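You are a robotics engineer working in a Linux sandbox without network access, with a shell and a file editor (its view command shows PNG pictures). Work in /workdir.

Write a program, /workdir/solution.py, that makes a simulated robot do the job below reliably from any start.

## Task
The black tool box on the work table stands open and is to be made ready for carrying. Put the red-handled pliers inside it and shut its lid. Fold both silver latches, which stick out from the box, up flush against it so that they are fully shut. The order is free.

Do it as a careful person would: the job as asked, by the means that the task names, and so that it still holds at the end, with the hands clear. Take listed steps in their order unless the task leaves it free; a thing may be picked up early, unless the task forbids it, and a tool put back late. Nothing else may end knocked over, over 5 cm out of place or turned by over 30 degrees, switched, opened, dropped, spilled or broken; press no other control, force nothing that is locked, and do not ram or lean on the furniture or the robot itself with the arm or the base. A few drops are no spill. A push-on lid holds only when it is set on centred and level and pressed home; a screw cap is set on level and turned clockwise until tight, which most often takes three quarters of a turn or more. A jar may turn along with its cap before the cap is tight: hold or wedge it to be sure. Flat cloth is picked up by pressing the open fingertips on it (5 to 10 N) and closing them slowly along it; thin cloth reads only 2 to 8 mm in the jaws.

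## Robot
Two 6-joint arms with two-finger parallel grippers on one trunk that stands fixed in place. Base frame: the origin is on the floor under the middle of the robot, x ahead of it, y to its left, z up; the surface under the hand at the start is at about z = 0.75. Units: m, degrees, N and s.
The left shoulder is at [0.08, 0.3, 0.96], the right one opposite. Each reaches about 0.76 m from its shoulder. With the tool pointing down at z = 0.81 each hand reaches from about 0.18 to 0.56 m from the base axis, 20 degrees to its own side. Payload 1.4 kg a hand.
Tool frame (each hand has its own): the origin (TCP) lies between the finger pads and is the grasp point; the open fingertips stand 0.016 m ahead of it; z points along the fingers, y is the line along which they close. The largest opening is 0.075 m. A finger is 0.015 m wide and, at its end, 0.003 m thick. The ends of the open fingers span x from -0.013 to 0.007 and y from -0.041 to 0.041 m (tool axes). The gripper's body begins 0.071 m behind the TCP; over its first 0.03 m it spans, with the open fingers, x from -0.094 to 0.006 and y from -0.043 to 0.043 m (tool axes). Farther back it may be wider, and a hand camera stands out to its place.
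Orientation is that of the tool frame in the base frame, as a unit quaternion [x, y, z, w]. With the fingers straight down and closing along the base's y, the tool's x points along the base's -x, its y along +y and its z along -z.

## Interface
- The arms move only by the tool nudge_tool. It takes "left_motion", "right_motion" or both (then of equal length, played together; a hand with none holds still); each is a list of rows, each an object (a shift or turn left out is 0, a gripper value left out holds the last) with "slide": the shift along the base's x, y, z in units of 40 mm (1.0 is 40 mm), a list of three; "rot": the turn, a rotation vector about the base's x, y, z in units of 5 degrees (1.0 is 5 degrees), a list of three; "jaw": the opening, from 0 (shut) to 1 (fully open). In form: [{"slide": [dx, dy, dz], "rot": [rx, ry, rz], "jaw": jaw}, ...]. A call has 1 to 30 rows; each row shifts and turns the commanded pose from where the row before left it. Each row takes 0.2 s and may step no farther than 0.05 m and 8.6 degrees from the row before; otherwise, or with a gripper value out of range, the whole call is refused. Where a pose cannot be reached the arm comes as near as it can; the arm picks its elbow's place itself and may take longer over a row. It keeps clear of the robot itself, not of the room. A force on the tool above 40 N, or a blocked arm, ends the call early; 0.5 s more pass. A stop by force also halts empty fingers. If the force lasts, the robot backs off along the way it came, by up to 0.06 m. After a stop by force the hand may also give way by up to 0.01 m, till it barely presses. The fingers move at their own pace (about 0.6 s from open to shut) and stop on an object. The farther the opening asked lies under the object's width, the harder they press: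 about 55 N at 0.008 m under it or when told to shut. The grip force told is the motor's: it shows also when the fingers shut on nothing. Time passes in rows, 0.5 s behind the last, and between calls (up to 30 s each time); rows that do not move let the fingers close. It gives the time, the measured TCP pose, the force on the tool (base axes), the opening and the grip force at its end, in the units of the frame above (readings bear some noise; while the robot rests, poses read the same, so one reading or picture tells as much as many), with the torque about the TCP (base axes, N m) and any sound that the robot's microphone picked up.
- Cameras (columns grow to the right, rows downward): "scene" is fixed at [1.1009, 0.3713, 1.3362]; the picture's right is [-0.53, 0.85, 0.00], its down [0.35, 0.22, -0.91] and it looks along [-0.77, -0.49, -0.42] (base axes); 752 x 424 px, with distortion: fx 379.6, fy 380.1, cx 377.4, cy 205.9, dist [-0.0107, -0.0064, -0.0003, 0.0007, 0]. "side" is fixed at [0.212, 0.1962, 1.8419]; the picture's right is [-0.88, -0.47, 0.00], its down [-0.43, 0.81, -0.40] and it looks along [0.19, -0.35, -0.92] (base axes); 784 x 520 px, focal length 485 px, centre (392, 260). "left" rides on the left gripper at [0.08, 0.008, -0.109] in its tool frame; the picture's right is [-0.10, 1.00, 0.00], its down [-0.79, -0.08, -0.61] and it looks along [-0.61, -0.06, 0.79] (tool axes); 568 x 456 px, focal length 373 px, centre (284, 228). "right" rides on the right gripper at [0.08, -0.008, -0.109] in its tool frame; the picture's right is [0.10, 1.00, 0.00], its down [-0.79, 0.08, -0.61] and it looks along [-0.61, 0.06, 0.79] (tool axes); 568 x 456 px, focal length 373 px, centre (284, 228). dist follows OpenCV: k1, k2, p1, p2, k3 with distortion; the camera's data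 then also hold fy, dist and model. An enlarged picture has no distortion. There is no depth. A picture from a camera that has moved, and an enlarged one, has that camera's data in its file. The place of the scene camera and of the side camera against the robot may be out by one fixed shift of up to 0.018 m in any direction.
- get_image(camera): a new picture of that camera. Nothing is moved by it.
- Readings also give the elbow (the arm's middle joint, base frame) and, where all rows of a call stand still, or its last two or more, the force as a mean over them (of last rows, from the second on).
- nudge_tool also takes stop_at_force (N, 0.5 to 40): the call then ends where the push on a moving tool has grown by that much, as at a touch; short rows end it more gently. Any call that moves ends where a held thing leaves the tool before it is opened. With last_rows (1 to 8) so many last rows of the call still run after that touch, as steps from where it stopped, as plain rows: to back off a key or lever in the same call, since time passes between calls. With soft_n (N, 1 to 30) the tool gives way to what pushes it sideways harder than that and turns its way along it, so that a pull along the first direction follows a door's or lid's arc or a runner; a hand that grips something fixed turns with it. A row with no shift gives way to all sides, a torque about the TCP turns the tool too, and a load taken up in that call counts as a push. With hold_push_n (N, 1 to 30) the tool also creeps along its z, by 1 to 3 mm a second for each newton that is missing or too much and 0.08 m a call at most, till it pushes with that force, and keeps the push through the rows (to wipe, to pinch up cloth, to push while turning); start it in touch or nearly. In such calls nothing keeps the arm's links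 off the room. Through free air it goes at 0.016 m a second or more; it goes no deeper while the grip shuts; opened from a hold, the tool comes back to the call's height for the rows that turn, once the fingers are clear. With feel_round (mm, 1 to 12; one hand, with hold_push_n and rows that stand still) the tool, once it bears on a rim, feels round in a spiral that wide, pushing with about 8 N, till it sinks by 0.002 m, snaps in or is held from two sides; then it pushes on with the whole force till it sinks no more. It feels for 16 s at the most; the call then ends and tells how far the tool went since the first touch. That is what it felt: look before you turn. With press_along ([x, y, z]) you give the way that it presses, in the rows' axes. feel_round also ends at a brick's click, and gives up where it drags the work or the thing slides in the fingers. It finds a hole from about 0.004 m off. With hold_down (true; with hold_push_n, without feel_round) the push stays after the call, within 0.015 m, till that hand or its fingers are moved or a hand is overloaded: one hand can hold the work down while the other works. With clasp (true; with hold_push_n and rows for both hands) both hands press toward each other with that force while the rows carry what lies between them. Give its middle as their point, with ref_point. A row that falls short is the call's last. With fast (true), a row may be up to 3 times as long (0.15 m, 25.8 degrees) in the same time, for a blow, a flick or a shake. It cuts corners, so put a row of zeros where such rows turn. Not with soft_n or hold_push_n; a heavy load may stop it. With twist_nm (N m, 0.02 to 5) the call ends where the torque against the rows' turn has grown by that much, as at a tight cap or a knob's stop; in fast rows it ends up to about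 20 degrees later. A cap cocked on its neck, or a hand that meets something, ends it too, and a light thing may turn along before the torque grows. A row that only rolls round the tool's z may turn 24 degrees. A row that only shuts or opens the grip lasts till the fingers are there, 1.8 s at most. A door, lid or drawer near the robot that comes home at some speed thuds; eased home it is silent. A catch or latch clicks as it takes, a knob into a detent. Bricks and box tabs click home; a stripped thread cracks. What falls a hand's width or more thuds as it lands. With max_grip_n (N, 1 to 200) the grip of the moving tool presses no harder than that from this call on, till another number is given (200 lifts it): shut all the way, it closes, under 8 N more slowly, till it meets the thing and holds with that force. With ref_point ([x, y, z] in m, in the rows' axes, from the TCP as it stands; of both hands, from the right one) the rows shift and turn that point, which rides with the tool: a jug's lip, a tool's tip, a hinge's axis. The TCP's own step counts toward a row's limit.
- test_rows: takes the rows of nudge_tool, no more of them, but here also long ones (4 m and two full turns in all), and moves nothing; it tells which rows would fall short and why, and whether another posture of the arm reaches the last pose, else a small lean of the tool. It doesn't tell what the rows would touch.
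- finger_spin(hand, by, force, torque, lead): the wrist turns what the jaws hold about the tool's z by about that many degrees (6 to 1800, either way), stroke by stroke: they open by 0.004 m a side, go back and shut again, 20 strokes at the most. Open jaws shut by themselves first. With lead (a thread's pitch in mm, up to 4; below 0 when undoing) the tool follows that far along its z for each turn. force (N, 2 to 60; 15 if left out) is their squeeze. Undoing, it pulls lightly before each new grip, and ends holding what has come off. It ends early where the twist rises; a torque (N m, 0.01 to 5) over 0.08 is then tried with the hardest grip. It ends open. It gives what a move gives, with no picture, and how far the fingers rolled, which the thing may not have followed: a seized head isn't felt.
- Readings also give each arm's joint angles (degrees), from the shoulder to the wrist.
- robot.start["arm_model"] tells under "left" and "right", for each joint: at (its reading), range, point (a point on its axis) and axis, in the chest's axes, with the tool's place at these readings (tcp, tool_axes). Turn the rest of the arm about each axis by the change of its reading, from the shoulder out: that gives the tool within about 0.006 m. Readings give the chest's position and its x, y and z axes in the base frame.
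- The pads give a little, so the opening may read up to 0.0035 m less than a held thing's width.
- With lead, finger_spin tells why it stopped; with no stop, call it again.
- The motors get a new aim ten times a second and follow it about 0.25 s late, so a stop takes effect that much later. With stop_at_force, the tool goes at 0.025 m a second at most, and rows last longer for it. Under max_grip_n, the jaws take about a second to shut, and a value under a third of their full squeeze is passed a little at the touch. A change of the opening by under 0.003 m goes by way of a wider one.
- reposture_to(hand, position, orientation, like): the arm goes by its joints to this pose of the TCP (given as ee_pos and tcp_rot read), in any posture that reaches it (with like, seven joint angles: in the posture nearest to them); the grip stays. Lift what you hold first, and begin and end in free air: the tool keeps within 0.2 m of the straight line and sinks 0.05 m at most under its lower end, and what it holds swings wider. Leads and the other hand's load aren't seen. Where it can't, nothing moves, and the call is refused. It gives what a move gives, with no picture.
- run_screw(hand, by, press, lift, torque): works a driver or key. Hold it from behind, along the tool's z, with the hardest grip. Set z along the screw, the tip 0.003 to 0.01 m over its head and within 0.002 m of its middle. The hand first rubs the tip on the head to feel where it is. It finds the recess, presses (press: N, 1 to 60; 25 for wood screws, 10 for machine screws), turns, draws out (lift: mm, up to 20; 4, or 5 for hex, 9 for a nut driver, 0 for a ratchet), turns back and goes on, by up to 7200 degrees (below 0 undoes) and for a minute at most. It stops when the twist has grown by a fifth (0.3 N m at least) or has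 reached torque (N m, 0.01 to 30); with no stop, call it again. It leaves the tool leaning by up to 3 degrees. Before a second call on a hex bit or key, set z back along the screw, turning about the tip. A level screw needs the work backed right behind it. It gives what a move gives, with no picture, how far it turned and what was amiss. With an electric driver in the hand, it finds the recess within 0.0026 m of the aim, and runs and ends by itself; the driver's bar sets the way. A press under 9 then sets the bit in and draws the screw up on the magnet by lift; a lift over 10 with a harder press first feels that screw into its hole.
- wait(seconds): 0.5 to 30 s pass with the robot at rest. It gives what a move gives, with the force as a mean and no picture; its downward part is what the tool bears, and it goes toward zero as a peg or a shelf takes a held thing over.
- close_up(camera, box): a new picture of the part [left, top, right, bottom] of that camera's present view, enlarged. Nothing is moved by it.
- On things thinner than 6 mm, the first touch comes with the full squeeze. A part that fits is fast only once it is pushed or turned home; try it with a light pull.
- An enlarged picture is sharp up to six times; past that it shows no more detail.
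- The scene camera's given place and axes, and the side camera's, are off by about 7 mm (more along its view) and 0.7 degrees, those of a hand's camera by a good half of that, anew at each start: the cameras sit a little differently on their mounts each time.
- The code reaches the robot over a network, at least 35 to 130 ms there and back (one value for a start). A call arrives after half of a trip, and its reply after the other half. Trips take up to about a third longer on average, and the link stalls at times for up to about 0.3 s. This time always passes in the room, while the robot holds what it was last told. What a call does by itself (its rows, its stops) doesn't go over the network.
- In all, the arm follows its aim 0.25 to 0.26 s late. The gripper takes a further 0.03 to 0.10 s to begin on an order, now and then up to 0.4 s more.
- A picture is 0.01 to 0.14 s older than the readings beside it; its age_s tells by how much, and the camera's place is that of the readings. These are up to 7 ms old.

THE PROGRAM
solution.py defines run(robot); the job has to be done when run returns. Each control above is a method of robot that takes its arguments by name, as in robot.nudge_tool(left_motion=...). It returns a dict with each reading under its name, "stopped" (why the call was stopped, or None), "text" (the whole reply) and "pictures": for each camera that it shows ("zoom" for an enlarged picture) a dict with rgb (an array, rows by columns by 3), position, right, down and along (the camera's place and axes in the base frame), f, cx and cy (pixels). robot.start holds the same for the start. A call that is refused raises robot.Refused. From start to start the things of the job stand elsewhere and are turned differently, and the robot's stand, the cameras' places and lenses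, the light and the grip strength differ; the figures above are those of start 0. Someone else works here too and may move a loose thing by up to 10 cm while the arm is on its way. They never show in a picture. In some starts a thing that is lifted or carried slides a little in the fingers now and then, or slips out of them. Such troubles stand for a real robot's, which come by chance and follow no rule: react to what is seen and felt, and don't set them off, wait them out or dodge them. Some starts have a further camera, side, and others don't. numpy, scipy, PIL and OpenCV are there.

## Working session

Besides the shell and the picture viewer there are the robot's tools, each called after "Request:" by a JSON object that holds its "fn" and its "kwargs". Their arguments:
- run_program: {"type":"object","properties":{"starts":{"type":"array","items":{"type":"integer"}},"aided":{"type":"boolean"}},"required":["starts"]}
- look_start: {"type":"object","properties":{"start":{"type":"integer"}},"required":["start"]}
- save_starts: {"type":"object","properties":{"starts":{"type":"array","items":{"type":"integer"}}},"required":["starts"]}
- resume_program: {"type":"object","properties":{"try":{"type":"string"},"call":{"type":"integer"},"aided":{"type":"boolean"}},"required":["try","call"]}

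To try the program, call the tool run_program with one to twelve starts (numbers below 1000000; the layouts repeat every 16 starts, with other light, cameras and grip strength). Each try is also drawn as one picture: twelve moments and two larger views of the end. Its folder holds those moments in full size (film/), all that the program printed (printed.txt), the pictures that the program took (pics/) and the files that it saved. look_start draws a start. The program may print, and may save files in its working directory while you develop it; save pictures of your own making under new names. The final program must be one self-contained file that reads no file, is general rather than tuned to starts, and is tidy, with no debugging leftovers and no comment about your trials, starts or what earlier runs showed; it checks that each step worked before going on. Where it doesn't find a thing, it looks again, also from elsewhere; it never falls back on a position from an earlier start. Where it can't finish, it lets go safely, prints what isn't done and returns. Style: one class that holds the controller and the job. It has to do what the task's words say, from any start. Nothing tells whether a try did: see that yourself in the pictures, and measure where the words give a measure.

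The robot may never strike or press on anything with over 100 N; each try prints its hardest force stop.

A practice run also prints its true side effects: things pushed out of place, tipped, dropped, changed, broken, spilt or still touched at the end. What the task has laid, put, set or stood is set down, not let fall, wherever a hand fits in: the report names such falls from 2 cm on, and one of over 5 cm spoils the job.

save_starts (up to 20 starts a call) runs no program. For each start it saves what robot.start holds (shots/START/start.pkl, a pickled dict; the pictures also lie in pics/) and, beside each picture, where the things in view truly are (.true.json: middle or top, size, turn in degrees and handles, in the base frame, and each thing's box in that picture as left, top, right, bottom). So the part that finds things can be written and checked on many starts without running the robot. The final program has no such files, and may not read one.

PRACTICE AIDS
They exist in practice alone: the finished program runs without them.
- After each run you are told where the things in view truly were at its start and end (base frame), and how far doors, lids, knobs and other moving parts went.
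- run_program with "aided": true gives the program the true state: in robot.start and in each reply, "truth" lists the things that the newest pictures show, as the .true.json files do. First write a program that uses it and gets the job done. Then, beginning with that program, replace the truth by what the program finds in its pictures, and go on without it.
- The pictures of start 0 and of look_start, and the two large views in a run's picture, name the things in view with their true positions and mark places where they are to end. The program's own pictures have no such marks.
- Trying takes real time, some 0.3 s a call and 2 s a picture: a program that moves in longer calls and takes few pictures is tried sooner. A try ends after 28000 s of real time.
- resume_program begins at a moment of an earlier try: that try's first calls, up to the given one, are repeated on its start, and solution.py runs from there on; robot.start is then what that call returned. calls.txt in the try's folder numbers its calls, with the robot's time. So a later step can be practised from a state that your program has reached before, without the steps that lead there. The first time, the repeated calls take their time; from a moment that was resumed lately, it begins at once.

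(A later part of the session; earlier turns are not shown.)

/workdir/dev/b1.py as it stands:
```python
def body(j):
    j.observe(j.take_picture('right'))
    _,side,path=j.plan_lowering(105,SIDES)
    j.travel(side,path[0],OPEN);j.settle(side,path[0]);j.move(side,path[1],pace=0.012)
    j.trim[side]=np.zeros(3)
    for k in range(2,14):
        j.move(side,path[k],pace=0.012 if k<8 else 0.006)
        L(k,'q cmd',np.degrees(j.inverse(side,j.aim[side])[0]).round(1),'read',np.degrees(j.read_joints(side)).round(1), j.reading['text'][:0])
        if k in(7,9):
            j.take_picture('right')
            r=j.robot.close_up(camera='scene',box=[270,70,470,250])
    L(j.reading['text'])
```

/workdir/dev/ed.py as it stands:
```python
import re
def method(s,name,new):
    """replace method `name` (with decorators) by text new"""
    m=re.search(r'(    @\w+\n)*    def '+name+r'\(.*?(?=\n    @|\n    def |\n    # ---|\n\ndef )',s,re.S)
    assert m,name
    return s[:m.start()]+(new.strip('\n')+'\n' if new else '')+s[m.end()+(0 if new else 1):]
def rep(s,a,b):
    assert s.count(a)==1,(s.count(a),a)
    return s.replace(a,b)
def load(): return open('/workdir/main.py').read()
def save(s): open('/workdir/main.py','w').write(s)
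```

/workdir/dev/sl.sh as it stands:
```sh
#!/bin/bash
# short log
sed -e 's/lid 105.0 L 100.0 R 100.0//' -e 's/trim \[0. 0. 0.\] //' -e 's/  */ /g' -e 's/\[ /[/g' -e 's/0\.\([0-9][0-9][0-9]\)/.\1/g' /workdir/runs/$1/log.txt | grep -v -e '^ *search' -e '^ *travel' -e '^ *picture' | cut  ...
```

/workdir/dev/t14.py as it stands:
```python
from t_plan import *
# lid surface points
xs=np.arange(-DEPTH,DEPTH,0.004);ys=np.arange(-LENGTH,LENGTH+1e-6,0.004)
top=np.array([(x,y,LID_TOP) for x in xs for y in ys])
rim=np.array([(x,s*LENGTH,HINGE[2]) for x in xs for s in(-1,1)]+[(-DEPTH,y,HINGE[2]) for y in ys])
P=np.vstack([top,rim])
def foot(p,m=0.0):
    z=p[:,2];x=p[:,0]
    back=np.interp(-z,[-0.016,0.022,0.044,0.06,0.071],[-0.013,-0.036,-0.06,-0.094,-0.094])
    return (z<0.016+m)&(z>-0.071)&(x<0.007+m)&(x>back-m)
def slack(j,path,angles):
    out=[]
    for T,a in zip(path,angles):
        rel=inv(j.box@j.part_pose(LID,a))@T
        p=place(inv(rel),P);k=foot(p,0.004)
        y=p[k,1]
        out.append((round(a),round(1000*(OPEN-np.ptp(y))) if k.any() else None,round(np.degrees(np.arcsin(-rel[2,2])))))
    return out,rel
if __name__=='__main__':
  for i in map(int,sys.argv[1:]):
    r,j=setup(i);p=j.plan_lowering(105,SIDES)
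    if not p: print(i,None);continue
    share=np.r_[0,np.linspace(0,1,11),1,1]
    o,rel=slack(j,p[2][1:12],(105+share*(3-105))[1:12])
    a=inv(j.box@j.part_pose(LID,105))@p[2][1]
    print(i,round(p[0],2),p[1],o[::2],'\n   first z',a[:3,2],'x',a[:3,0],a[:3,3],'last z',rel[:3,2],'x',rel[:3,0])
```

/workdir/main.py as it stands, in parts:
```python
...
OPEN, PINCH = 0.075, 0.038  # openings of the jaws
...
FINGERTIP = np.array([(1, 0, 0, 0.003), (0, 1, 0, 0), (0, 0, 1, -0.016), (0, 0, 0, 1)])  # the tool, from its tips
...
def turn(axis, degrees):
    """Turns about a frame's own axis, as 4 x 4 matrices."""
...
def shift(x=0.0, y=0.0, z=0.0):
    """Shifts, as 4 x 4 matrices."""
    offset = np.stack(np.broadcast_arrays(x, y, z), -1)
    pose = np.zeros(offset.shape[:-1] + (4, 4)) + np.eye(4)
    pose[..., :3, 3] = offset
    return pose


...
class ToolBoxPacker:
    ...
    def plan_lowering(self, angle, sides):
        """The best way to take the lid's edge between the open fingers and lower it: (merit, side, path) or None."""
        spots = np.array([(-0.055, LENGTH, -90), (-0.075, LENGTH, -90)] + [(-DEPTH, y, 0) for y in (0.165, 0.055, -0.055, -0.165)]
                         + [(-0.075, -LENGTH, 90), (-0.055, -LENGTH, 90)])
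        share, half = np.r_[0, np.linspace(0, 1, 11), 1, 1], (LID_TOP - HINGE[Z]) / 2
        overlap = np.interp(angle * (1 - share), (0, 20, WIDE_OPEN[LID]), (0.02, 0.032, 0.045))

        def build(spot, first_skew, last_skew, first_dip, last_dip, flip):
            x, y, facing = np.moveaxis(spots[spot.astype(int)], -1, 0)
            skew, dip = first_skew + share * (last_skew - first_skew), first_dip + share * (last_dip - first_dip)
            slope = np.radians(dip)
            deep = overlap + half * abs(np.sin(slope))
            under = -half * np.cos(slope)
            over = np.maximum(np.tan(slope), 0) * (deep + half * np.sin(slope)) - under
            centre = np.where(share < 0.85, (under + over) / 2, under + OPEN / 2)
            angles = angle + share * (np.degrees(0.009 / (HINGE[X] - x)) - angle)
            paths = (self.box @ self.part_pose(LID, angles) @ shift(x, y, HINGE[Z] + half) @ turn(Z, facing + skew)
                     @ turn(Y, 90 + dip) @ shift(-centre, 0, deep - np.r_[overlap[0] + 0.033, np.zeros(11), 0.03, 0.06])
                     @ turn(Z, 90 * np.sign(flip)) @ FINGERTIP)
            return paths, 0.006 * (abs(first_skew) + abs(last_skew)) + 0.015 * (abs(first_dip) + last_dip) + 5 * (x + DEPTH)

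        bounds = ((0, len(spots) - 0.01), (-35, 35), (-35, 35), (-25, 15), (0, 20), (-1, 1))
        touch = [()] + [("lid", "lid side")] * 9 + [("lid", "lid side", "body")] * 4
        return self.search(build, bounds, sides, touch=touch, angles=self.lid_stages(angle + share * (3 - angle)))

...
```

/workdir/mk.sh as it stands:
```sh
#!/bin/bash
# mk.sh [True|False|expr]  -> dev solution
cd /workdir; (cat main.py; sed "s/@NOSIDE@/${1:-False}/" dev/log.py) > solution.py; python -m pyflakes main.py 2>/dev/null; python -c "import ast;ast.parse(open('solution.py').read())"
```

Request:
{"fn": "resume_program", "kwargs": {"try": "runs/015_start110", "call": 60, "aided": true}}

```text
start 110: the program ran to its end; ended at 158 s after 20 calls; force stops 0; side effects: none; picture: runs/017_start110/film.png
truly, at the start (base frame, m): pliers middle [0.27, -0.327, 0.758], turned 12.0 degrees; tool box top [0.587, -0.036, 0.76], turned -135.0 degrees; tool box lid middle [0.707, -0.165, 0.975], turned to 105.0 degrees (shut 0.0, open 105.0); left catch middle [0.572, 0.13, 0.841], turned to 100.0 degrees (shut 0.0, open 100.0); right catch middle [0.417, -0.025, 0.835], turned to 100.0 degrees (shut 0.0, open 100.0); screw middle [0.502, -0.327, 0.821], turned -135.0 degrees; screw middle [0.678, -0.298, 0.769], turned 156.0 degrees; screw middle [0.684, -0.295, 0.766], turned -90.0 degrees; screw middle [0.693, -0.305, 0.766], turned 174.0 degrees; screw middle [0.696, -0.303, 0.771], turned -19.0 degrees; chair seat middle [0.502, -0.598, 0.79], turned -135.0 degrees; screw middle [0.705, -0.312, 0.77], turned -131.0 degrees; washer middle [0.703, -0.286, 0.763], turned -75.0 degrees; screw middle [0.708, -0.287, 0.767], turned 75.0 degrees; tool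 box middle [0.585, -0.037, 0.82], turned -135.0 degrees; screw middle [0.71, -0.266, 0.766], turned 48.0 degrees
truly, at the end (base frame, m): pliers middle [0.581, -0.036, 0.767], turned -83.0 degrees; tool box top [0.589, -0.036, 0.76], turned -135.0 degrees; tool box lid middle [0.581, -0.033, 0.921], turned to -0.0 degrees (shut 0.0, open 105.0); left catch middle [0.572, 0.133, 0.836], turned to 100.0 degrees (shut 0.0, open 100.0); right catch middle [0.418, -0.024, 0.833], turned to 100.0 degrees (shut 0.0, open 100.0); tool box middle [0.587, -0.035, 0.819], turned -135.0 degrees; screw middle [0.587, -0.422, 0.821], turned -135.0 degrees; cross-head screwdriver middle [0.648, -0.223, 0.764], turned -140.0 degrees; screw middle [0.708, -0.287, 0.767], turned 75.0 degrees; screw middle [0.715, -0.278, 0.766], turned -104.0 degrees; screw middle [0.73, -0.306, 0.766], turned 86.0 degrees
truly, parts that move: tool box lid turns from 0 (shut) to 105 (open) degrees: 105 at the start, -0 to 105 on the way, -0 at the end; left catch turns from 0 (shut) to 100 (open) degrees: 100 at the start, 100 to 100 on the way, 100 at the end; right catch turns from 0 (shut) to 100 (open) degrees: 100 at the start, 100 to 100 on the way, 100 at the end
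```

```bash
cd /workdir && r=$(ls runs | tail -1); dev/sl.sh $r 230 | sed 's/L 100.0 R 100.0//; s/pl \[.*//' | grep -v 'q cmd' | head -18
```

```text
observe right False q 0.66 n [483. 1382. 0. 0.] ang [0. 105. 100. 100.] box [0.58 -.035 0.76 ] [1.6 0.3 -44.5] [0.9 -0.6 1. -1.2 0.2 0.4]
 r t136.8 n10 tip [.181 -.236 .286] err [-3. -1. -2.] [0.7 1.1 -0.7] F [-6.4, 2.3, 0.6] T [0.02, 0.04, -0.01] w .075 | box [.586, -.038, 0.82] 
settle ['right']
 r t137.8 n1 tip [.182 -.234 0.29 ] err [-3. -2. -1.] [0.5 0.5 -0.5] trim [2. 1. 2.] F [-2.6, 2.0, 2.9] T [0.02, 0.06, -0.07] w .075 | box [.586, -.038, 0.82] 
r t139.8 n7 tip [.179 -.156 .292] err [-5. 0. 0.] [0.6 0.1 0.1] trim [2. 1. 2.] F [-6.0, 1.4, -0.3] T [-0.02, -0.05, 0.07] w .075 | box [.586, -.038, 0.82] 
r t141.0 n3 tip [.157 -.158 .291] err [3. -6. -7.] [0.8 0.6 -1. ] F [6.7, -2.3, -0.3] T [0.06, 0.08, 0.08] w .075 | lid 103.2  box [.585, -.036, .819] 
r t142.2 n3 tip [.127 -0.16 .295] err [4. -9. -4.] [0.5 0.5 -1.7] F [7.2, -3.4, -0.8] T [0.09, 0.04, 0.04] w .075 | lid 93.1  box [.585, -.036, .819] 
r t143.4 n3 tip [.093 -.159 .295] err [4. -6. -1.] [0.3 -0.2 -1.1] F [4.6, -1.3, -0.1] T [0.0, 0.0, 0.01] w .075 | lid 82.0  box [.585, -.036, .819] 
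r t144.7 n3 tip [.057 -.159 .286] err [2. -2. -0.] [0.7 0.4 -0.3] F [7.1, -2.6, 0.9] T [0.03, 0.12, 0.08] w .075 | lid 69.7  box [.585, -.036, .819] 
r t146.1 n3 tip [.025 -.161 .266] err [-2. 2. -6.] [0.9 1.5 0.4] F [5.9, -0.5, -0.4] T [0.0, -0.16, 0.03] w .075 | lid 51.7  box [.585, -.036, .819] 
r t147.3 n3 tip [-.002 -.164 .241] err [-5. 2. -12.] [0.6 2.8 0.5] F [4.4, 0.6, -0.4] T [0.04, -0.06, 0.03] w .075 | lid 39.4  box [.585, -.036, .819] 
r t149.4 n6 tip [-.025 -.172 .208] err [-10. -0. -22.] [-0.4 4.9 0.4] F [1.7, -0.7, -0.9] T [0.02, -0.04, 0.05] w .075 | lid 24.8  box [.585, -.036, .819] 
r t151.2 n6 tip [-.037 -.175 .186] err [-9. -5. -19.] [-0.6 4.1 -0.3] F [1.6, -0.4, -0.2] T [-0.03, 0.02, -0.01] w .075 | lid 14.7  box [.585, -.036, .819] 
r t153.0 n5 tip [-.046 -.181 .169] err [-9. -8. -15.] [-1.3 3.2 -1.1] F [-3.6, -2.3, 2.9] T [-0.06, 0.25, 0.04] w .075 ['heard: thud'] | lid -0.0  box [.585, -.036, .819] 
r t154.8 n6 tip [-.051 -.182 .158] err [-2. -8. 1.] [-0.1 -0.2 -2.2] F [-2.4, -2.2, 5.1] T [-0.08, 0.12, 0.05] w .0749 | lid -0.0  box [.587, -.035, .819] 
r t156.6 n6 tip [-.072 -.197 .165] err [1. 1. -3.] [0.7 0.1 0.1] F [3.5, 1.7, -3.9] T [0.04, -0.08, 0.06] w .075 | lid -0.0  box [.587, -.035, .819] 
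r t158.4 n6 tip [-.088 -.219 .176] err [1. 2. -2.] [0.9 0.2 -0. ] F [5.5, 2.3, -2.7] T [0.05, -0.04, 0.1] w .075 | lid -0.0  box [.587, -.035, .819] 
time_s: 158.4
```

```bash
cd /workdir/dev && cat > e16.py <<'E'
from ed import *
s=load()
s=rep(s,"(0.02, 0.032, 0.045))\n","(0.028, 0.04, 0.045))\n        before, after = np.r_[overlap[0] + 0.033, np.zeros(13)], np.r_[np.zeros(12), 0.04, 0.075]\n")
s=rep(s,"deep = overlap + half * abs(np.sin(slope))","deep = overlap + OPEN / 2 * abs(np.sin(slope))")
s=rep(s,'''                     @ turn(Y, 90 + dip) @ shift(-centre, 0, deep - np.r_[overlap[0] + 0.033, np.zeros(11), 0.03, 0.06])
                     @ turn(Z, 90 * np.sign(flip)) @ FINGERTIP)''','''                     @ shift(-after) @ turn(Y, 90 + dip) @ shift(-centre, 0, deep - before)
                     @ turn(Z, 90 * np.sign(flip)) @ FINGERTIP)''')
save(s)
E
python e16.py; export OMP_NUM_THREADS=1 OPENBLAS_NUM_THREADS=1; python t14.py 0 1 2 4 7 15; python t_plan.py l 6; python mkres.py 15:110 12 b1.py
```

```text
0 1.64 right [(105, 20, 0), (85, 18, 2), (64, 16, 4), (44, 14, 7), (23, 12, 9), (3, 12, 11)] 
   first z [ 0.027  1.    -0.001] x [ 1.    -0.027 -0.   ] [-0.051 -0.171  0.147] last z [-0.314  0.93  -0.189] x [ 0.948  0.319 -0.003]
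1 1.99 right [(105, 20, -1), (85, 19, 1), (64, 18, 3), (44, 16, 4), (23, 14, 6), (3, 13, 8)] 
   first z [-0.02   1.     0.018] x [ 1.    0.02 -0.  ] [-0.073 -0.17   0.148] last z [ 0.552  0.822 -0.139] x [ 0.831 -0.557  0.003]
2 2.13 right [(105, 20, 0), (85, 17, 3), (64, 15, 6), (44, 12, 9), (23, 9, 12), (3, 9, 15)] 
   first z [-0.006  1.    -0.001] x [ 1.     0.006 -0.   ] [-0.072 -0.171  0.147] last z [ 0.002  0.966 -0.259] x [ 1.    -0.001  0.003]
4 2.14 right [(105, 20, 0), (85, 18, 3), (64, 15, 6), (44, 13, 9), (23, 10, 11), (3, 10, 14)] 
   first z [-0.01   1.    -0.001] x [ 1.    0.01 -0.  ] [-0.072 -0.171  0.147] last z [ 0.002  0.969 -0.245] x [ 1.    -0.002  0.003]
7 2.07 right [(105, 20, 0), (85, 19, 1), (64, 18, 2), (44, 17, 3), (23, 15, 5), (3, 15, 6)] 
   first z [0.    1.    0.001] x [ 1. -0. -0.] [-0.072 -0.171  0.147] last z [ 0.556  0.825 -0.1  ] x [ 0.829 -0.559  0.003]
15 2.06 right [(105, 20, 0), (85, 18, 3), (64, 16, 5), (44, 13, 7), (23, 11, 10), (3, 10, 12)] 
   first z [-0.021  1.    -0.002] x [ 1.     0.021 -0.   ] [-0.073 -0.171  0.147] last z [-0.317  0.924 -0.213] x [0.946 0.326 0.003]
start 6 [0.591 0.139 0.   ]
  lower 105 None 0.5s
  lower 68 (np.float64(2.04), 'right room 14 [ 0.075 -0.153  0.293] z[ 0.2   0.97 -0.12] -> [-0.065 -0.171  0.164] z[ 0.25  0.97 -0.06]') 4.2s
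  lower 58 (np.float64(2.24), 'left room 14 [0.048 0.165 0.276] z[ 0.61 -0.01 -0.79] -> [-0.069  0.157  0.161] z[ 0.96 -0.24 -0.15]') 5.8s
  lower 50 (np.float64(2.4), 'left room 15 [0.021 0.055 0.266] z[ 0.64  0.01 -0.77] -> [-0.068  0.055  0.161] z[ 0.99 -0.   -0.16]') 5.9s
  draw (np.float64(0.77), 'left room 14 [0.173 0.198 0.263] z[ 0.94 -0.   -0.34] -> [0.077 0.198 0.269] z[ 1.   -0.    0.07]')
```

Request:
{"fn": "resume_program", "kwargs": {"try": "runs/015_start110", "call": 60, "aided": true}}

```text
start 110: the program ran to its end; ended at 159 s after 20 calls; force stops 0; side effects: none; picture: runs/018_start110/film.png
truly, at the start (base frame, m): pliers middle [0.27, -0.327, 0.758], turned 12.0 degrees; tool box top [0.587, -0.036, 0.76], turned -135.0 degrees; tool box lid middle [0.707, -0.165, 0.975], turned to 105.0 degrees (shut 0.0, open 105.0); left catch middle [0.572, 0.13, 0.841], turned to 100.0 degrees (shut 0.0, open 100.0); right catch middle [0.417, -0.025, 0.835], turned to 100.0 degrees (shut 0.0, open 100.0); screw middle [0.502, -0.327, 0.821], turned -135.0 degrees; screw middle [0.678, -0.298, 0.769], turned 156.0 degrees; screw middle [0.684, -0.295, 0.766], turned -90.0 degrees; screw middle [0.693, -0.305, 0.766], turned 174.0 degrees; screw middle [0.696, -0.303, 0.771], turned -19.0 degrees; chair seat middle [0.502, -0.598, 0.79], turned -135.0 degrees; screw middle [0.705, -0.312, 0.77], turned -131.0 degrees; washer middle [0.703, -0.286, 0.763], turned -75.0 degrees; screw middle [0.708, -0.287, 0.767], turned 75.0 degrees; tool box middle [0.585, -0.037, 0.82], turned -135.0 degrees; screw middle [0.71, -0.266, 0.766], turned 48.0 degrees
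truly, at the end (base frame, m): pliers middle [0.577, -0.039, 0.767], turned -82.0 degrees; tool box top [0.585, -0.039, 0.76], turned -134.0 degrees; tool box lid middle [0.578, -0.036, 0.921], turned to -0.0 degrees (shut 0.0, open 105.0); left catch middle [0.567, 0.13, 0.836], turned to 100.0 degrees (shut 0.0, open 100.0); right catch middle [0.414, -0.028, 0.833], turned to 100.0 degrees (shut 0.0, open 100.0); tool box middle [0.583, -0.038, 0.819], turned -134.0 degrees; screw middle [0.587, -0.422, 0.821], turned -135.0 degrees; cross-head screwdriver middle [0.648, -0.223, 0.764], turned -140.0 degrees; screw middle [0.708, -0.287, 0.767], turned 75.0 degrees; screw middle [0.715, -0.278, 0.766], turned -104.0 degrees; screw middle [0.73, -0.306, 0.766], turned 86.0 degrees; screw middle [0.736, -0.294, 0.766], turned -152.0 degrees; screw tray middle [0.736, -0.313, 0.77], turned -135.0 degrees; screw middle [0.739, -0.323, 0.767], turned 54.0 degrees; screw middle [0.736, -0.343, 0.766], turned 21.0 degrees; screw middle [0.753, -0.3, 0.766], turned -133.0 degrees
truly, parts that move: tool box lid turns from 0 (shut) to 105 (open) degrees: 105 at the start, -0 to 105 on the way, -0 at the end; left catch turns from 0 (shut) to 100 (open) degrees: 100 at the start, 100 to 100 on the way, 100 at the end; right catch turns from 0 (shut) to 100 (open) degrees: 100 at the start, 100 to 100 on the way, 100 at the end
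```

```bash
cd /workdir && r=$(ls runs | tail -1); grep search runs/$r/log.txt; dev/sl.sh $r 230 | sed 's/L 100.0 R 100.0//; s/pl \[.*//' | grep -v 'q cmd' | head -18
```

```text
search (1.58, 'right', [[-25.0, 22.0, 118.0, -53.0, -71.0, 18.0], [-7.0, 15.0, 167.0, -68.0, -70.0, -109.0]])
observe right False q 0.66 n [483. 1382. 0. 0.] ang [0. 105. 100. 100.] box [0.58 -.035 0.76 ] [1.6 0.3 -44.5] [0.9 -0.6 1. -1.2 0.2 0.4]
 r t137.2 n10 tip [.176 -.236 .268] err [-3. -1. -2.] [0.9 0.7 -0.5] F [-6.0, 3.0, 0.9] T [-0.03, -0.02, -0.09] w .075 | box [.586, -.038, 0.82] 
settle ['right']
 r t138.0 n1 tip [.177 -.234 .272] err [-3. -2. -0.] [0.6 0.1 -0.5] trim [2. 1. 2.] F [-4.0, 2.4, 1.3] T [-0.02, -0.03, -0.05] w .075 | box [.586, -.038, 0.82] 
r t140.0 n7 tip [.175 -.157 .271] err [-5. -1. -0.] [0.5 0.1 0.2] trim [2. 1. 2.] F [-6.2, 0.1, -1.2] T [0.0, -0.07, 0.12] w .075 | box [.586, -.038, 0.82] 
r t141.2 n3 tip [.155 -.158 0.27 ] err [2. -6. -11.] [1.5 2.1 -1. ] F [6.7, -2.9, -1.0] T [0.07, 0.13, 0.15] w .075 | lid 104.3  box [.585, -.036, .819] 
r t142.5 n3 tip [.127 -.159 .277] err [3. -7. -9.] [1. 1.7 -1.5] F [6.5, -2.8, -3.0] T [0.08, 0.02, 0.08] w .075 | lid 93.5  box [.585, -.036, .819] 
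r t143.7 n3 tip [.096 -.158 0.28 ] err [3. -7. -7.] [1. 1.8 -1.3] F [4.5, -2.4, -1.6] T [0.06, 0.16, 0.03] w .075 | lid 82.5  box [.585, -.036, .819] 
r t144.9 n3 tip [.062 -.157 .277] err [1. -4. -5.] [1. 1.3 -0.7] F [3.8, -1.8, -1.3] T [0.04, 0.07, -0.01] w .075 | lid 70.0  box [.585, -.036, .819] 
r t146.1 n3 tip [.028 -.157 0.26 ] err [-2. 0. -12.] [0.6 2.5 0.5] F [2.1, -1.2, -3.3] T [0.0, 0.0, -0.06] w .075 | lid 49.9  box [.585, -.036, .819] 
r t147.3 n3 tip [0. -.158 .241] err [-3. -1. -15.] [0.6 3.5 0.5] F [-0.6, 0.3, 0.3] T [-0.01, 0.07, -0.06] w .075 | lid 38.2  box [.585, -.036, .819] 
r t149.3 n6 tip [-.024 -.159 0.22 ] err [-4. -1. -16.] [0.5 3.9 0. ] F [1.3, 0.2, -1.1] T [0.01, -0.03, -0.11] w .075 | lid 27.3  box [.585, -.036, .819] 
r t151.1 n6 tip [-.042 -0.16 .195] err [-3. -2. -16.] [0.1 3.9 -0.1] F [0.9, 0.4, 2.3] T [-0.04, -0.02, -0.06] w .075 | lid 16.8  box [.585, -.036, .819] 
r t153.1 n5 tip [-.055 -.164 .176] err [-3. -2. -14.] [0.1 3.7 -0.3] F [-0.7, 0.3, 2.0] T [0.06, -0.02, -0.13] w .075 | lid 8.6  box [.585, -.036, .819] 
r t154.9 n6 tip [-.065 -.168 0.16 ] err [-2. -1. -1.] [0.8 0.8 0.1] F [-2.1, -1.6, -0.6] T [-0.12, 0.09, -0.11] w .0749 | lid 2.0  box [.585, -.036, .819] 
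r t156.9 n7 tip [-.051 -.205 .156] err [-1. -1. -4.] [0.4 1. -0.2] F [0.9, 2.2, -6.1] T [-0.02, -0.08, -0.11] w .075 ['heard: thud'] | lid -0.0  box [.583, -.038, .819] 
r t158.7 n6 tip [-0.04 -.237 .154] err [1. -0. -5.] [0.1 0.9 -0.3] F [3.0, 2.8, -5.2] T [-0.04, -0.05, -0.09] w .075 | lid -0.0  box [.583, -.038, .819] 
time_s: 158.7
```

```bash
cd /workdir && ./mk.sh False && cp main.py dev/main_v16.py; cat > dev/sum.sh <<'E'
#!/bin/bash
cd /workdir; for r in runs/$1_*; do echo "${r#runs/} lid: $(grep -o '| lid [-0-9.]*' $r/log.txt | awk '{print $3}' | uniq | tr '\n' ' ') thud $(grep -c thud $r/log.txt) click $(grep -c click $r/log.txt) maxF $(grep -o 'F \[[^]]*\]' $r/log.txt | tr -d 'F[],' | awk '{m=sqrt($1*$1+$2*$2+$3*$3); if(m>M)M=m} END{printf "%.0f", M}') tugs $(grep -c '^ *tug' $r/log.txt) nofit $(grep -c 'observe .* None' $r/log.txt) minq $(grep -o ' q 0\.[0-9]*' $r/log.txt | sort | head -1)"; done
E
chmod +x dev/sum.sh
```

```text
(no output)
```

Request:
{"fn": "run_program", "kwargs": {"starts": [208,209,210,211,212,213,214,215], "aided": true}}

```text
start 208: the program ran to its end; ended at 352 s after 161 calls; force stops 0; side effects: none; picture: runs/019_start208/film.png
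truly, at the start (base frame, m): pliers middle [0.251, -0.132, 0.758], turned -123.0 degrees; tool box top [0.587, -0.036, 0.76], turned -135.0 degrees; tool box lid middle [0.707, -0.165, 0.975], turned to 105.0 degrees (shut 0.0, open 105.0); left catch middle [0.572, 0.13, 0.841], turned to 100.0 degrees (shut 0.0, open 100.0); right catch middle [0.417, -0.025, 0.835], turned to 100.0 degrees (shut 0.0, open 100.0); screw middle [0.502, -0.327, 0.821], turned -135.0 degrees; screw middle [0.678, -0.298, 0.769], turned 156.0 degrees; screw middle [0.684, -0.295, 0.766], turned -90.0 degrees; screw middle [0.696, -0.303, 0.771], turned -19.0 degrees; chair seat middle [0.502, -0.598, 0.79], turned -135.0 degrees; screw middle [0.705, -0.312, 0.77], turned -131.0 degrees; washer middle [0.703, -0.286, 0.763], turned -75.0 degrees; screw middle [0.708, -0.287, 0.767], turned 75.0 degrees; screw middle [0.71, -0.266, 0.766], turned 48.0 degrees; tool box middle [0.585, -0.037, 0.82], turned -135.0 degrees; screw middle [0.714, -0.306, 0.771], turned -158.0 degrees
truly, at the end (base frame, m): tool box lid middle [0.578, -0.035, 0.921], turned to -0.0 degrees (shut 0.0, open 105.0); left catch middle [0.574, 0.123, 0.872], turned to 0.1 degrees (shut 0.0, open 100.0); right catch middle [0.421, -0.035, 0.869], turned to 0.0 degrees (shut 0.0, open 100.0); screw middle [0.502, -0.327, 0.821], turned -135.0 degrees; chair seat middle [0.502, -0.598, 0.79], turned -135.0 degrees; screw middle [0.587, -0.422, 0.821], turned -135.0 degrees; flat screwdriver middle [0.301, -0.785, 0.764], turned -39.0 degrees
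truly, parts that move: tool box lid turns from 0 (shut) to 105 (open) degrees: 105 at the start, -0 to 105 on the way, -0 at the end; left catch turns from 0 (shut) to 100 (open) degrees: 100 at the start, 0.1 to 100 on the way, 0.1 at the end; right catch turns from 0 (shut) to 100 (open) degrees: 100 at the start, 0 to 100 on the way, 0 at the end
Done: the pliers are in the box, and its lid and both latches are shut.
t 352.0 cpu 111

start 209: the program ran to its end; ended at 255 s after 107 calls; force stops 0; side effects: none; picture: runs/019_start209/film.png
truly, at the start (base frame, m): pliers middle [0.251, -0.137, 0.758], turned -113.0 degrees; tool box top [0.587, 0.034, 0.76], turned -135.0 degrees; tool box lid middle [0.707, -0.095, 0.975], turned to 105.0 degrees (shut 0.0, open 105.0); left catch middle [0.572, 0.201, 0.841], turned to 100.0 degrees (shut 0.0, open 100.0); right catch middle [0.417, 0.045, 0.835], turned to 100.0 degrees (shut 0.0, open 100.0); screw middle [0.502, -0.256, 0.821], turned -135.0 degrees; chair seat middle [0.502, -0.527, 0.79], turned -135.0 degrees; screw middle [0.678, -0.227, 0.769], turned 156.0 degrees; screw middle [0.684, -0.224, 0.766], turned -90.0 degrees; screw middle [0.696, -0.232, 0.771], turned -19.0 degrees; screw middle [0.705, -0.241, 0.77], turned -131.0 degrees; tool box middle [0.585, 0.033, 0.82], turned -135.0 degrees; washer middle [0.703, -0.216, 0.763], turned -75.0 degrees; screw middle [0.708, -0.216, 0.767], turned 75.0 degrees; screw middle [0.714, -0.235, 0.771], turned -158.0 degrees; screw middle [0.723, -0.26, 0.769], turned 87.0 degrees
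truly, at the end (base frame, m): tool box lid middle [0.58, 0.038, 0.921], turned to -0.0 degrees (shut 0.0, open 105.0); left catch middle [0.578, 0.196, 0.872], turned to 0.1 degrees (shut 0.0, open 100.0); right catch middle [0.423, 0.04, 0.869], turned to 0.0 degrees (shut 0.0, open 100.0); chair seat middle [0.502, -0.527, 0.79], turned -135.0 degrees; flat screwdriver middle [0.301, -0.714, 0.764], turned -39.0 degrees; screw middle [0.502, -0.256, 0.821], turned -135.0 degrees; screw middle [0.587, -0.351, 0.821], turned -135.0 degrees; tension knob middle [0.124, -0.815, 0.846], turned to 720.0 degrees (shut 0.0, open 2160.0); gas lift column middle [0.185, -0.869, 1.078], slid to 0.1 (shut 0.0, open 0.1)
truly, parts that move: tool box lid turns from 0 (shut) to 105 (open) degrees: 105 at the start, -0 to 105 on the way, -0 at the end; left catch turns from 0 (shut) to 100 (open) degrees: 100 at the start, 0.1 to 100 on the way, 0.1 at the end; right catch turns from 0 (shut) to 100 (open) degrees: 100 at the start, 0 to 100 on the way, 0 at the end; tension knob turns from 0 (shut) to 2160 (open) degrees: 720 at the start, 720 to 720 on the way, 720 at the end; gas lift column slides from 0 (shut) to 100 (open) mm: 100 at the start, 100 to 100 on the way, 100 at the end
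Done: the pliers are in the box, and its lid and both latches are shut.
t 255.3 cpu 87

start 210: the program ran to its end; ended at 546 s after 316 calls; force stops 9, the hardest at 41 N; side effects: none; picture: runs/019_start210/film.png
truly, at the start (base frame, m): pliers middle [0.334, -0.149, 0.758], turned -129.0 degrees; tool box top [0.622, 0.07, 0.76], turned -135.0 degrees; tool box lid middle [0.742, -0.059, 0.975], turned to 105.0 degrees (shut 0.0, open 105.0); left catch middle [0.607, 0.236, 0.841], turned to 100.0 degrees (shut 0.0, open 100.0); right catch middle [0.452, 0.081, 0.835], turned to 100.0 degrees (shut 0.0, open 100.0); screw middle [0.537, -0.221, 0.821], turned -135.0 degrees; chair seat middle [0.538, -0.492, 0.79], turned -135.0 degrees; tool box middle [0.621, 0.069, 0.82], turned -135.0 degrees; flat screwdriver middle [0.336, -0.679, 0.764], turned -39.0 degrees; screw tray middle [0.771, -0.207, 0.77], turned -135.0 degrees
truly, at the end (base frame, m): pliers middle [0.336, -0.234, 0.758], turned -87.0 degrees; tool box top [0.622, 0.07, 0.76], turned -135.0 degrees; tool box lid middle [0.742, -0.059, 0.975], turned to 105.0 degrees (shut 0.0, open 105.0); left catch middle [0.607, 0.236, 0.841], turned to 100.0 degrees (shut 0.0, open 100.0); right catch middle [0.452, 0.081, 0.835], turned to 100.0 degrees (shut 0.0, open 100.0); chair seat middle [0.538, -0.492, 0.79], turned -135.0 degrees; flat screwdriver middle [0.336, -0.679, 0.764], turned -39.0 degrees; screw middle [0.622, -0.316, 0.821], turned -135.0 degrees; tension knob middle [0.159, -0.78, 0.846], turned to 720.0 degrees (shut 0.0, open 2160.0); gas lift column middle [0.221, -0.834, 1.078], slid to 0.1 (shut 0.0, open 0.1); rocking housing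 middle [0.201, -0.816, 0.809], turned to -0.0 degrees (shut 0.0, open 12.0)
truly, parts that move: tool box lid turns from 0 (shut) to 105 (open) degrees: 105 at the start, 105 to 105 on the way, 105 at the end; left catch turns from 0 (shut) to 100 (open) degrees: 100 at the start, 100 to 100 on the way, 100 at the end; right catch turns from 0 (shut) to 100 (open) degrees: 100 at the start, 100 to 100 on the way, 100 at the end; tension knob turns from 0 (shut) to 2160 (open) degrees: 720 at the start, 720 to 720 on the way, 720 at the end; gas lift column slides from 0 (shut) to 100 (open) mm: 100 at the start, 100 to 100 on the way, 100 at the end; rocking housing turns from 0 (shut) to 12 (open) degrees: -0 at the start, -0 to -0 on the way, -0 at the end
Trying again: right hand: stopped in row 1 (right hand): the force on the tool passed its limit at 41 N (the readings are from after the stop); the commanded pose is now the measured one.
Trying again: right hand: stopped in row 1 (right hand): the force on the tool passed its limit at 40 N (the readings are from after the stop); the commanded pose is now the measured one.
Trying again: right hand: stopped in row 1 (right hand): the force on the tool passed its limit at 40 N (the readings are from after the stop); the commanded pose is now the measured one.
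Trying again: right hand: stopped in row 1 (right hand): the force on the tool passed its limit at 40 N (the readings are from after the stop); the commanded pose is now the measured one.
Trying again: right hand: stopped in row 1 (right hand): the force on the tool passed its limit at 40 N (the readings are from after the stop); the commanded pose is now the measured one.
Trying again: right hand: stopped in row 1 (right hand): the force on the tool passed its limit at 40 N (the readings are from after the stop); the commanded pose is now the measured one.
Trying again: right hand: stopped in row 1 (right hand): the force on the tool passed its limit at 40 N (the readings are from after the stop); the commanded pose is now the measured one.
Trying again: right hand: stopped in row 1 (right hand): the force on the tool passed its limit at 40 N (the readings are from after the stop); the commanded pose is now the measured one.
Trying again: right hand: stopped in row 1 (right hand): the force on the tool passed its limit at 40 N (the readings are from after the stop); the commanded pose is now the measured one.
Not done: the pliers are not in the box; the lid is not shut; the right latch is not shut; the left latch is not shut.
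t 546.4 cpu 164

start 211: the program ran to its end; ended at 235 s after 104 calls; force stops 0; side effects: none; picture: runs/019_start211/film.png
truly, at the start (base frame, m): pliers middle [0.309, -0.246, 0.758], turned -173.0 degrees; tool box top [0.587, -0.036, 0.76], turned -135.0 degrees; tool box lid middle [0.707, -0.165, 0.975], turned to 105.0 degrees (shut 0.0, open 105.0); left catch middle [0.572, 0.13, 0.841], turned to 100.0 degrees (shut 0.0, open 100.0); right catch middle [0.417, -0.025, 0.835], turned to 100.0 degrees (shut 0.0, open 100.0); screw middle [0.502, -0.327, 0.821], turned -135.0 degrees; chair seat middle [0.502, -0.598, 0.79], turned -135.0 degrees; screw middle [0.71, -0.266, 0.766], turned 48.0 degrees; tool box middle [0.585, -0.037, 0.82], turned -135.0 degrees; washer middle [0.696, -0.389, 0.751], turned -135.0 degrees; screw middle [0.715, -0.278, 0.766], turned -104.0 degrees; cross-head screwdriver middle [0.648, -0.223, 0.764], turned -140.0 degrees; screw middle [0.674, -0.51, 0.821], turned -135.0 degrees; screw tray middle [0.736, -0.313, 0.77], turned -135.0 degrees; screw middle [0.736, -0.343, 0.766], turned 21.0 degrees; screw middle [0.744, -0.359, 0.766], turned 165.0 degrees
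truly, at the end (base frame, m): tool box lid middle [0.578, -0.035, 0.921], turned to -0.0 degrees (shut 0.0, open 105.0); left catch middle [0.575, 0.123, 0.872], turned to 0.1 degrees (shut 0.0, open 100.0); right catch middle [0.421, -0.035, 0.869], turned to 0.0 degrees (shut 0.0, open 100.0); screw middle [0.502, -0.327, 0.821], turned -135.0 degrees; chair seat middle [0.502, -0.598, 0.79], turned -135.0 degrees; screw middle [0.587, -0.422, 0.821], turned -135.0 degrees; flat screwdriver middle [0.301, -0.785, 0.764], turned -39.0 degrees; screw middle [0.674, -0.51, 0.821], turned -135.0 degrees
truly, parts that move: tool box lid turns from 0 (shut) to 105 (open) degrees: 105 at the start, -0 to 105 on the way, -0 at the end; left catch turns from 0 (shut) to 100 (open) degrees: 100 at the start, 0.1 to 100 on the way, 0.1 at the end; right catch turns from 0 (shut) to 100 (open) degrees: 100 at the start, 0 to 100 on the way, 0 at the end
Done: the pliers are in the box, and its lid and both latches are shut.
t 234.6 cpu 78

start 212: the program ran to its end; ended at 255 s after 109 calls; force stops 0; side effects: none; picture: runs/019_start212/film.png
truly, at the start (base frame, m): pliers middle [0.287, -0.126, 0.758], turned -174.0 degrees; tool box top [0.658, 0.034, 0.76], turned -135.0 degrees; tool box lid middle [0.778, -0.095, 0.975], turned to 105.0 degrees (shut 0.0, open 105.0); left catch middle [0.642, 0.201, 0.841], turned to 100.0 degrees (shut 0.0, open 100.0); right catch middle [0.487, 0.045, 0.835], turned to 100.0 degrees (shut 0.0, open 100.0); screw middle [0.573, -0.256, 0.821], turned -135.0 degrees; chair seat middle [0.573, -0.527, 0.79], turned -135.0 degrees; tool box middle [0.656, 0.033, 0.82], turned -135.0 degrees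; washer middle [0.766, -0.319, 0.751], turned -135.0 degrees; flat screwdriver middle [0.372, -0.714, 0.764], turned -39.0 degrees; screw middle [0.793, -0.283, 0.766], turned -138.0 degrees; screw middle [0.807, -0.272, 0.766], turned 21.0 degrees; screw tray middle [0.806, -0.242, 0.77], turned -135.0 degrees; cross-head screwdriver middle [0.718, -0.153, 0.764], turned -140.0 degrees; screw middle [0.815, -0.289, 0.766], turned 165.0 degrees; washer middle [0.827, -0.259, 0.763], turned -115.0 degrees
truly, at the end (base frame, m): tool box lid middle [0.65, 0.036, 0.921], turned to -0.0 degrees (shut 0.0, open 105.0); left catch middle [0.646, 0.194, 0.872], turned to 0.1 degrees (shut 0.0, open 100.0); right catch middle [0.493, 0.036, 0.869], turned to 0.0 degrees (shut 0.0, open 100.0); flat screwdriver middle [0.372, -0.714, 0.764], turned -39.0 degrees; chair seat middle [0.573, -0.527, 0.79], turned -135.0 degrees; tension knob middle [0.195, -0.815, 0.846], turned to 720.0 degrees (shut 0.0, open 2160.0); gas lift column middle [0.256, -0.869, 1.078], slid to 0.1 (shut 0.0, open 0.1); screw middle [0.658, -0.351, 0.821], turned -135.0 degrees; rocking housing middle [0.236, -0.852, 0.809], turned to -0.0 degrees (shut 0.0, open 12.0)
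truly, parts that move: tool box lid turns from 0 (shut) to 105 (open) degrees: 105 at the start, -0 to 105 on the way, -0 at the end; left catch turns from 0 (shut) to 100 (open) degrees: 100 at the start, 0.1 to 100 on the way, 0.1 at the end; right catch turns from 0 (shut) to 100 (open) degrees: 100 at the start, 0 to 100 on the way, 0 at the end; gas lift column slides from 0 (shut) to 100 (open) mm: 100 at the start, 100 to 100 on the way, 100 at the end; rocking housing turns from 0 (shut) to 12 (open) degrees: -0 at the start, -0 to -0 on the way, -0 at the end; tension knob turns from 0 (shut) to 2160 (open) degrees: 720 at the start, 720 to 720 on the way, 720 at the end
Done: the pliers are in the box, and its lid and both latches are shut.
t 255.1 cpu 86

start 213: the program ran to its end; ended at 428 s after 198 calls; force stops 0; side effects: none; picture: runs/019_start213/film.png
truly, at the start (base frame, m): pliers middle [0.298, -0.154, 0.758], turned 14.0 degrees; tool box top [0.622, 0.07, 0.76], turned -135.0 degrees; tool box lid middle [0.742, -0.059, 0.975], turned to 105.0 degrees (shut 0.0, open 105.0); left catch middle [0.607, 0.236, 0.841], turned to 100.0 degrees (shut 0.0, open 100.0); right catch middle [0.452, 0.081, 0.835], turned to 100.0 degrees (shut 0.0, open 100.0); screw middle [0.537, -0.221, 0.821], turned -135.0 degrees; chair seat middle [0.538, -0.492, 0.79], turned -135.0 degrees; tool box middle [0.621, 0.069, 0.82], turned -135.0 degrees; screw middle [0.713, -0.192, 0.769], turned 156.0 degrees; screw middle [0.732, -0.197, 0.771], turned -19.0 degrees; screw middle [0.74, -0.206, 0.77], turned -131.0 degrees; screw middle [0.753, -0.229, 0.766], turned -109.0 degrees; screw middle [0.744, -0.181, 0.767],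 turned 75.0 degrees; flat screwdriver middle [0.336, -0.679, 0.764], turned -39.0 degrees; screw middle [0.749, -0.2, 0.771], turned -158.0 degrees; screw middle [0.758, -0.225, 0.769], turned 87.0 degrees
truly, at the end (base frame, m): tool box lid middle [0.616, 0.072, 0.921], turned to -0.0 degrees (shut 0.0, open 105.0); left catch middle [0.613, 0.23, 0.872], turned to 0.1 degrees (shut 0.0, open 100.0); right catch middle [0.459, 0.072, 0.869], turned to 0.0 degrees (shut 0.0, open 100.0); flat screwdriver middle [0.336, -0.679, 0.764], turned -39.0 degrees; chair seat middle [0.538, -0.492, 0.79], turned -135.0 degrees; tension knob middle [0.159, -0.78, 0.846], turned to 720.0 degrees (shut 0.0, open 2160.0); gas lift column middle [0.221, -0.834, 1.078], slid to 0.1 (shut 0.0, open 0.1); screw middle [0.622, -0.316, 0.821], turned -135.0 degrees; rocking housing middle [0.201, -0.816, 0.809], turned to -0.0 degrees (shut 0.0, open 12.0)
truly, parts that move: tool box lid turns from 0 (shut) to 105 (open) degrees: 105 at the start, -0 to 105 on the way, -0 at the end; left catch turns from 0 (shut) to 100 (open) degrees: 100 at the start, 0.1 to 100 on the way, 0.1 at the end; right catch turns from 0 (shut) to 100 (open) degrees: 100 at the start, 0 to 100 on the way, 0 at the end; gas lift column slides from 0 (shut) to 100 (open) mm: 100 at the start, 100 to 100 on the way, 100 at the end; rocking housing turns from 0 (shut) to 12 (open) degrees: -0 at the start, -0 to -0 on the way, -0 at the end; tension knob turns from 0 (shut) to 2160 (open) degrees: 720 at the start, 720 to 720 on the way, 720 at the end
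Trying again: left hand: stopped in row 10 (left hand): the held thing left the tool; the commanded pose is now the measured one.
Trying again: the pliers have moved.
Trying again: right hand: stopped in row 13 (right hand): the held thing left the tool; the commanded pose is now the measured one.
Done: the pliers are in the box, and its lid and both latches are shut.
t 428.3 cpu 137

start 214: the program ran to its end; ended at 292 s after 129 calls; force stops 0; side effects: none; picture: runs/019_start214/film.png
truly, at the start (base frame, m): pliers middle [0.473, -0.273, 0.758], turned 111.0 degrees; tool box top [0.591, 0.139, 0.76], turned -90.0 degrees; tool box lid middle [0.767, 0.133, 0.975], turned to 105.0 degrees (shut 0.0, open 105.0); left catch middle [0.462, 0.247, 0.841], turned to 100.0 degrees (shut 0.0, open 100.0); right catch middle [0.463, 0.027, 0.835], turned to 100.0 degrees (shut 0.0, open 100.0); tool box middle [0.59, 0.137, 0.82], turned -90.0 degrees; cross-head screwdriver middle [0.766, 0.05, 0.764], turned -95.0 degrees
truly, at the end (base frame, m): tool box lid middle [0.583, 0.136, 0.921], turned to -0.0 degrees (shut 0.0, open 105.0); left catch middle [0.47, 0.246, 0.872], turned to 0.1 degrees (shut 0.0, open 100.0); right catch middle [0.471, 0.026, 0.869], turned to 0.0 degrees (shut 0.0, open 100.0)
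truly, parts that move: tool box lid turns from 0 (shut) to 105 (open) degrees: 105 at the start, -0 to 105 on the way, -0 at the end; left catch turns from 0 (shut) to 100 (open) degrees: 100 at the start, 0.1 to 100 on the way, 0.1 at the end; right catch turns from 0 (shut) to 100 (open) degrees: 100 at the start, 0 to 100 on the way, 0 at the end
Done: the pliers are in the box, and its lid and both latches are shut.
t 292.1 cpu 85

start 215: the program ran to its end; ended at 269 s after 114 calls; force stops 0; side effects: none; picture: runs/019_start215/film.png
truly, at the start (base frame, m): pliers middle [0.224, -0.21, 0.758], turned -155.0 degrees; tool box top [0.552, 0.07, 0.76], turned -135.0 degrees; tool box lid middle [0.672, -0.059, 0.975], turned to 105.0 degrees (shut 0.0, open 105.0); left catch middle [0.536, 0.236, 0.841], turned to 100.0 degrees (shut 0.0, open 100.0); right catch middle [0.381, 0.081, 0.835], turned to 100.0 degrees (shut 0.0, open 100.0); screw middle [0.551, -0.316, 0.821], turned -135.0 degrees; chair seat middle [0.467, -0.492, 0.79], turned -135.0 degrees; tool box middle [0.55, 0.069, 0.82], turned -135.0 degrees; screw middle [0.643, -0.192, 0.769], turned 156.0 degrees; washer middle [0.66, -0.283, 0.751], turned -135.0 degrees; screw middle [0.649, -0.189, 0.766], turned -90.0 degrees; screw middle [0.661, -0.197, 0.771], turned -19.0 degrees; screw middle [0.67, -0.206, 0.77], turned -131.0 degrees; screw middle [0.688, -0.225, 0.769], turned 87.0 degrees; washer middle [0.668, -0.18, 0.763], turned -75.0 degrees; screw middle [0.679, -0.2, 0.771], turned -158.0 degrees
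truly, at the end (base frame, m): tool box lid middle [0.544, 0.073, 0.921], turned to -0.0 degrees (shut 0.0, open 105.0); left catch middle [0.542, 0.231, 0.872], turned to 0.1 degrees (shut 0.0, open 100.0); right catch middle [0.387, 0.074, 0.869], turned to 0.0 degrees (shut 0.0, open 100.0); chair seat middle [0.467, -0.492, 0.79], turned -135.0 degrees; flat screwdriver middle [0.266, -0.679, 0.764], turned -39.0 degrees; screw middle [0.467, -0.221, 0.821], turned -135.0 degrees; screw middle [0.551, -0.316, 0.821], turned -135.0 degrees; gas lift column middle [0.15, -0.834, 1.078], slid to 0.1 (shut 0.0, open 0.1); tension knob middle [0.089, -0.78, 0.846], turned to 720.0 degrees (shut 0.0, open 2160.0); screw middle [0.639, -0.404, 0.821], turned -135.0 degrees; rocking housing middle [0.13, -0.816, 0.809], turned to -0.0 degrees (shut 0.0, open 12.0)
truly, parts that move: tool box lid turns from 0 (shut) to 105 (open) degrees: 105 at the start, -0 to 105 on the way, -0 at the end; left catch turns from 0 (shut) to 100 (open) degrees: 100 at the start, 0.1 to 100 on the way, 0.1 at the end; right catch turns from 0 (shut) to 100 (open) degrees: 100 at the start, 0 to 100 on the way, 0 at the end; gas lift column slides from 0 (shut) to 100 (open) mm: 100 at the start, 100 to 100 on the way, 100 at the end; tension knob turns from 0 (shut) to 2160 (open) degrees: 720 at the start, 720 to 720 on the way, 720 at the end; rocking housing turns from 0 (shut) to 12 (open) degrees: -0 at the start, -0 to -0 on the way, -0 at the end
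Done: the pliers are in the box, and its lid and both latches are shut.
t 269.1 cpu 87
```

```bash
cd /workdir && dev/sum.sh 019
```

```text
019_start208 lid: 105.0 38.9 2.1 -0.0  thud 1 click 2 maxF 15 tugs 0 nofit 2 minq  q 0.61
019_start209 lid: 105.0 38.8 2.9 -0.0  thud 0 click 2 maxF 14 tugs 0 nofit 2 minq  q 0.65
019_start210 lid: 105.0  thud 0 click 0 maxF 39 tugs 0 nofit 15 minq  q 0.64
019_start211 lid: 105.0 38.1 1.8 -0.0  thud 0 click 2 maxF 12 tugs 0 nofit 3 minq  q 0.62
019_start212 lid: 105.0 37.2 2.1 -0.0  thud 1 click 2 maxF 14 tugs 0 nofit 2 minq  q 0.64
019_start213 lid: 105.0 37.5 2.1 -0.0  thud 1 click 2 maxF 14 tugs 0 nofit 6 minq  q 0.61
019_start214 lid: 105.0 61.5 61.3 61.2 58.4 58.0 57.8 18.2 2.5 -0.0  thud 1 click 2 maxF 15 tugs 0 nofit 4 minq  q 0.63
019_start215 lid: 105.0 38.9 2.5 -0.0  thud 0 click 2 maxF 12 tugs 0 nofit 2 minq  q 0.61
```

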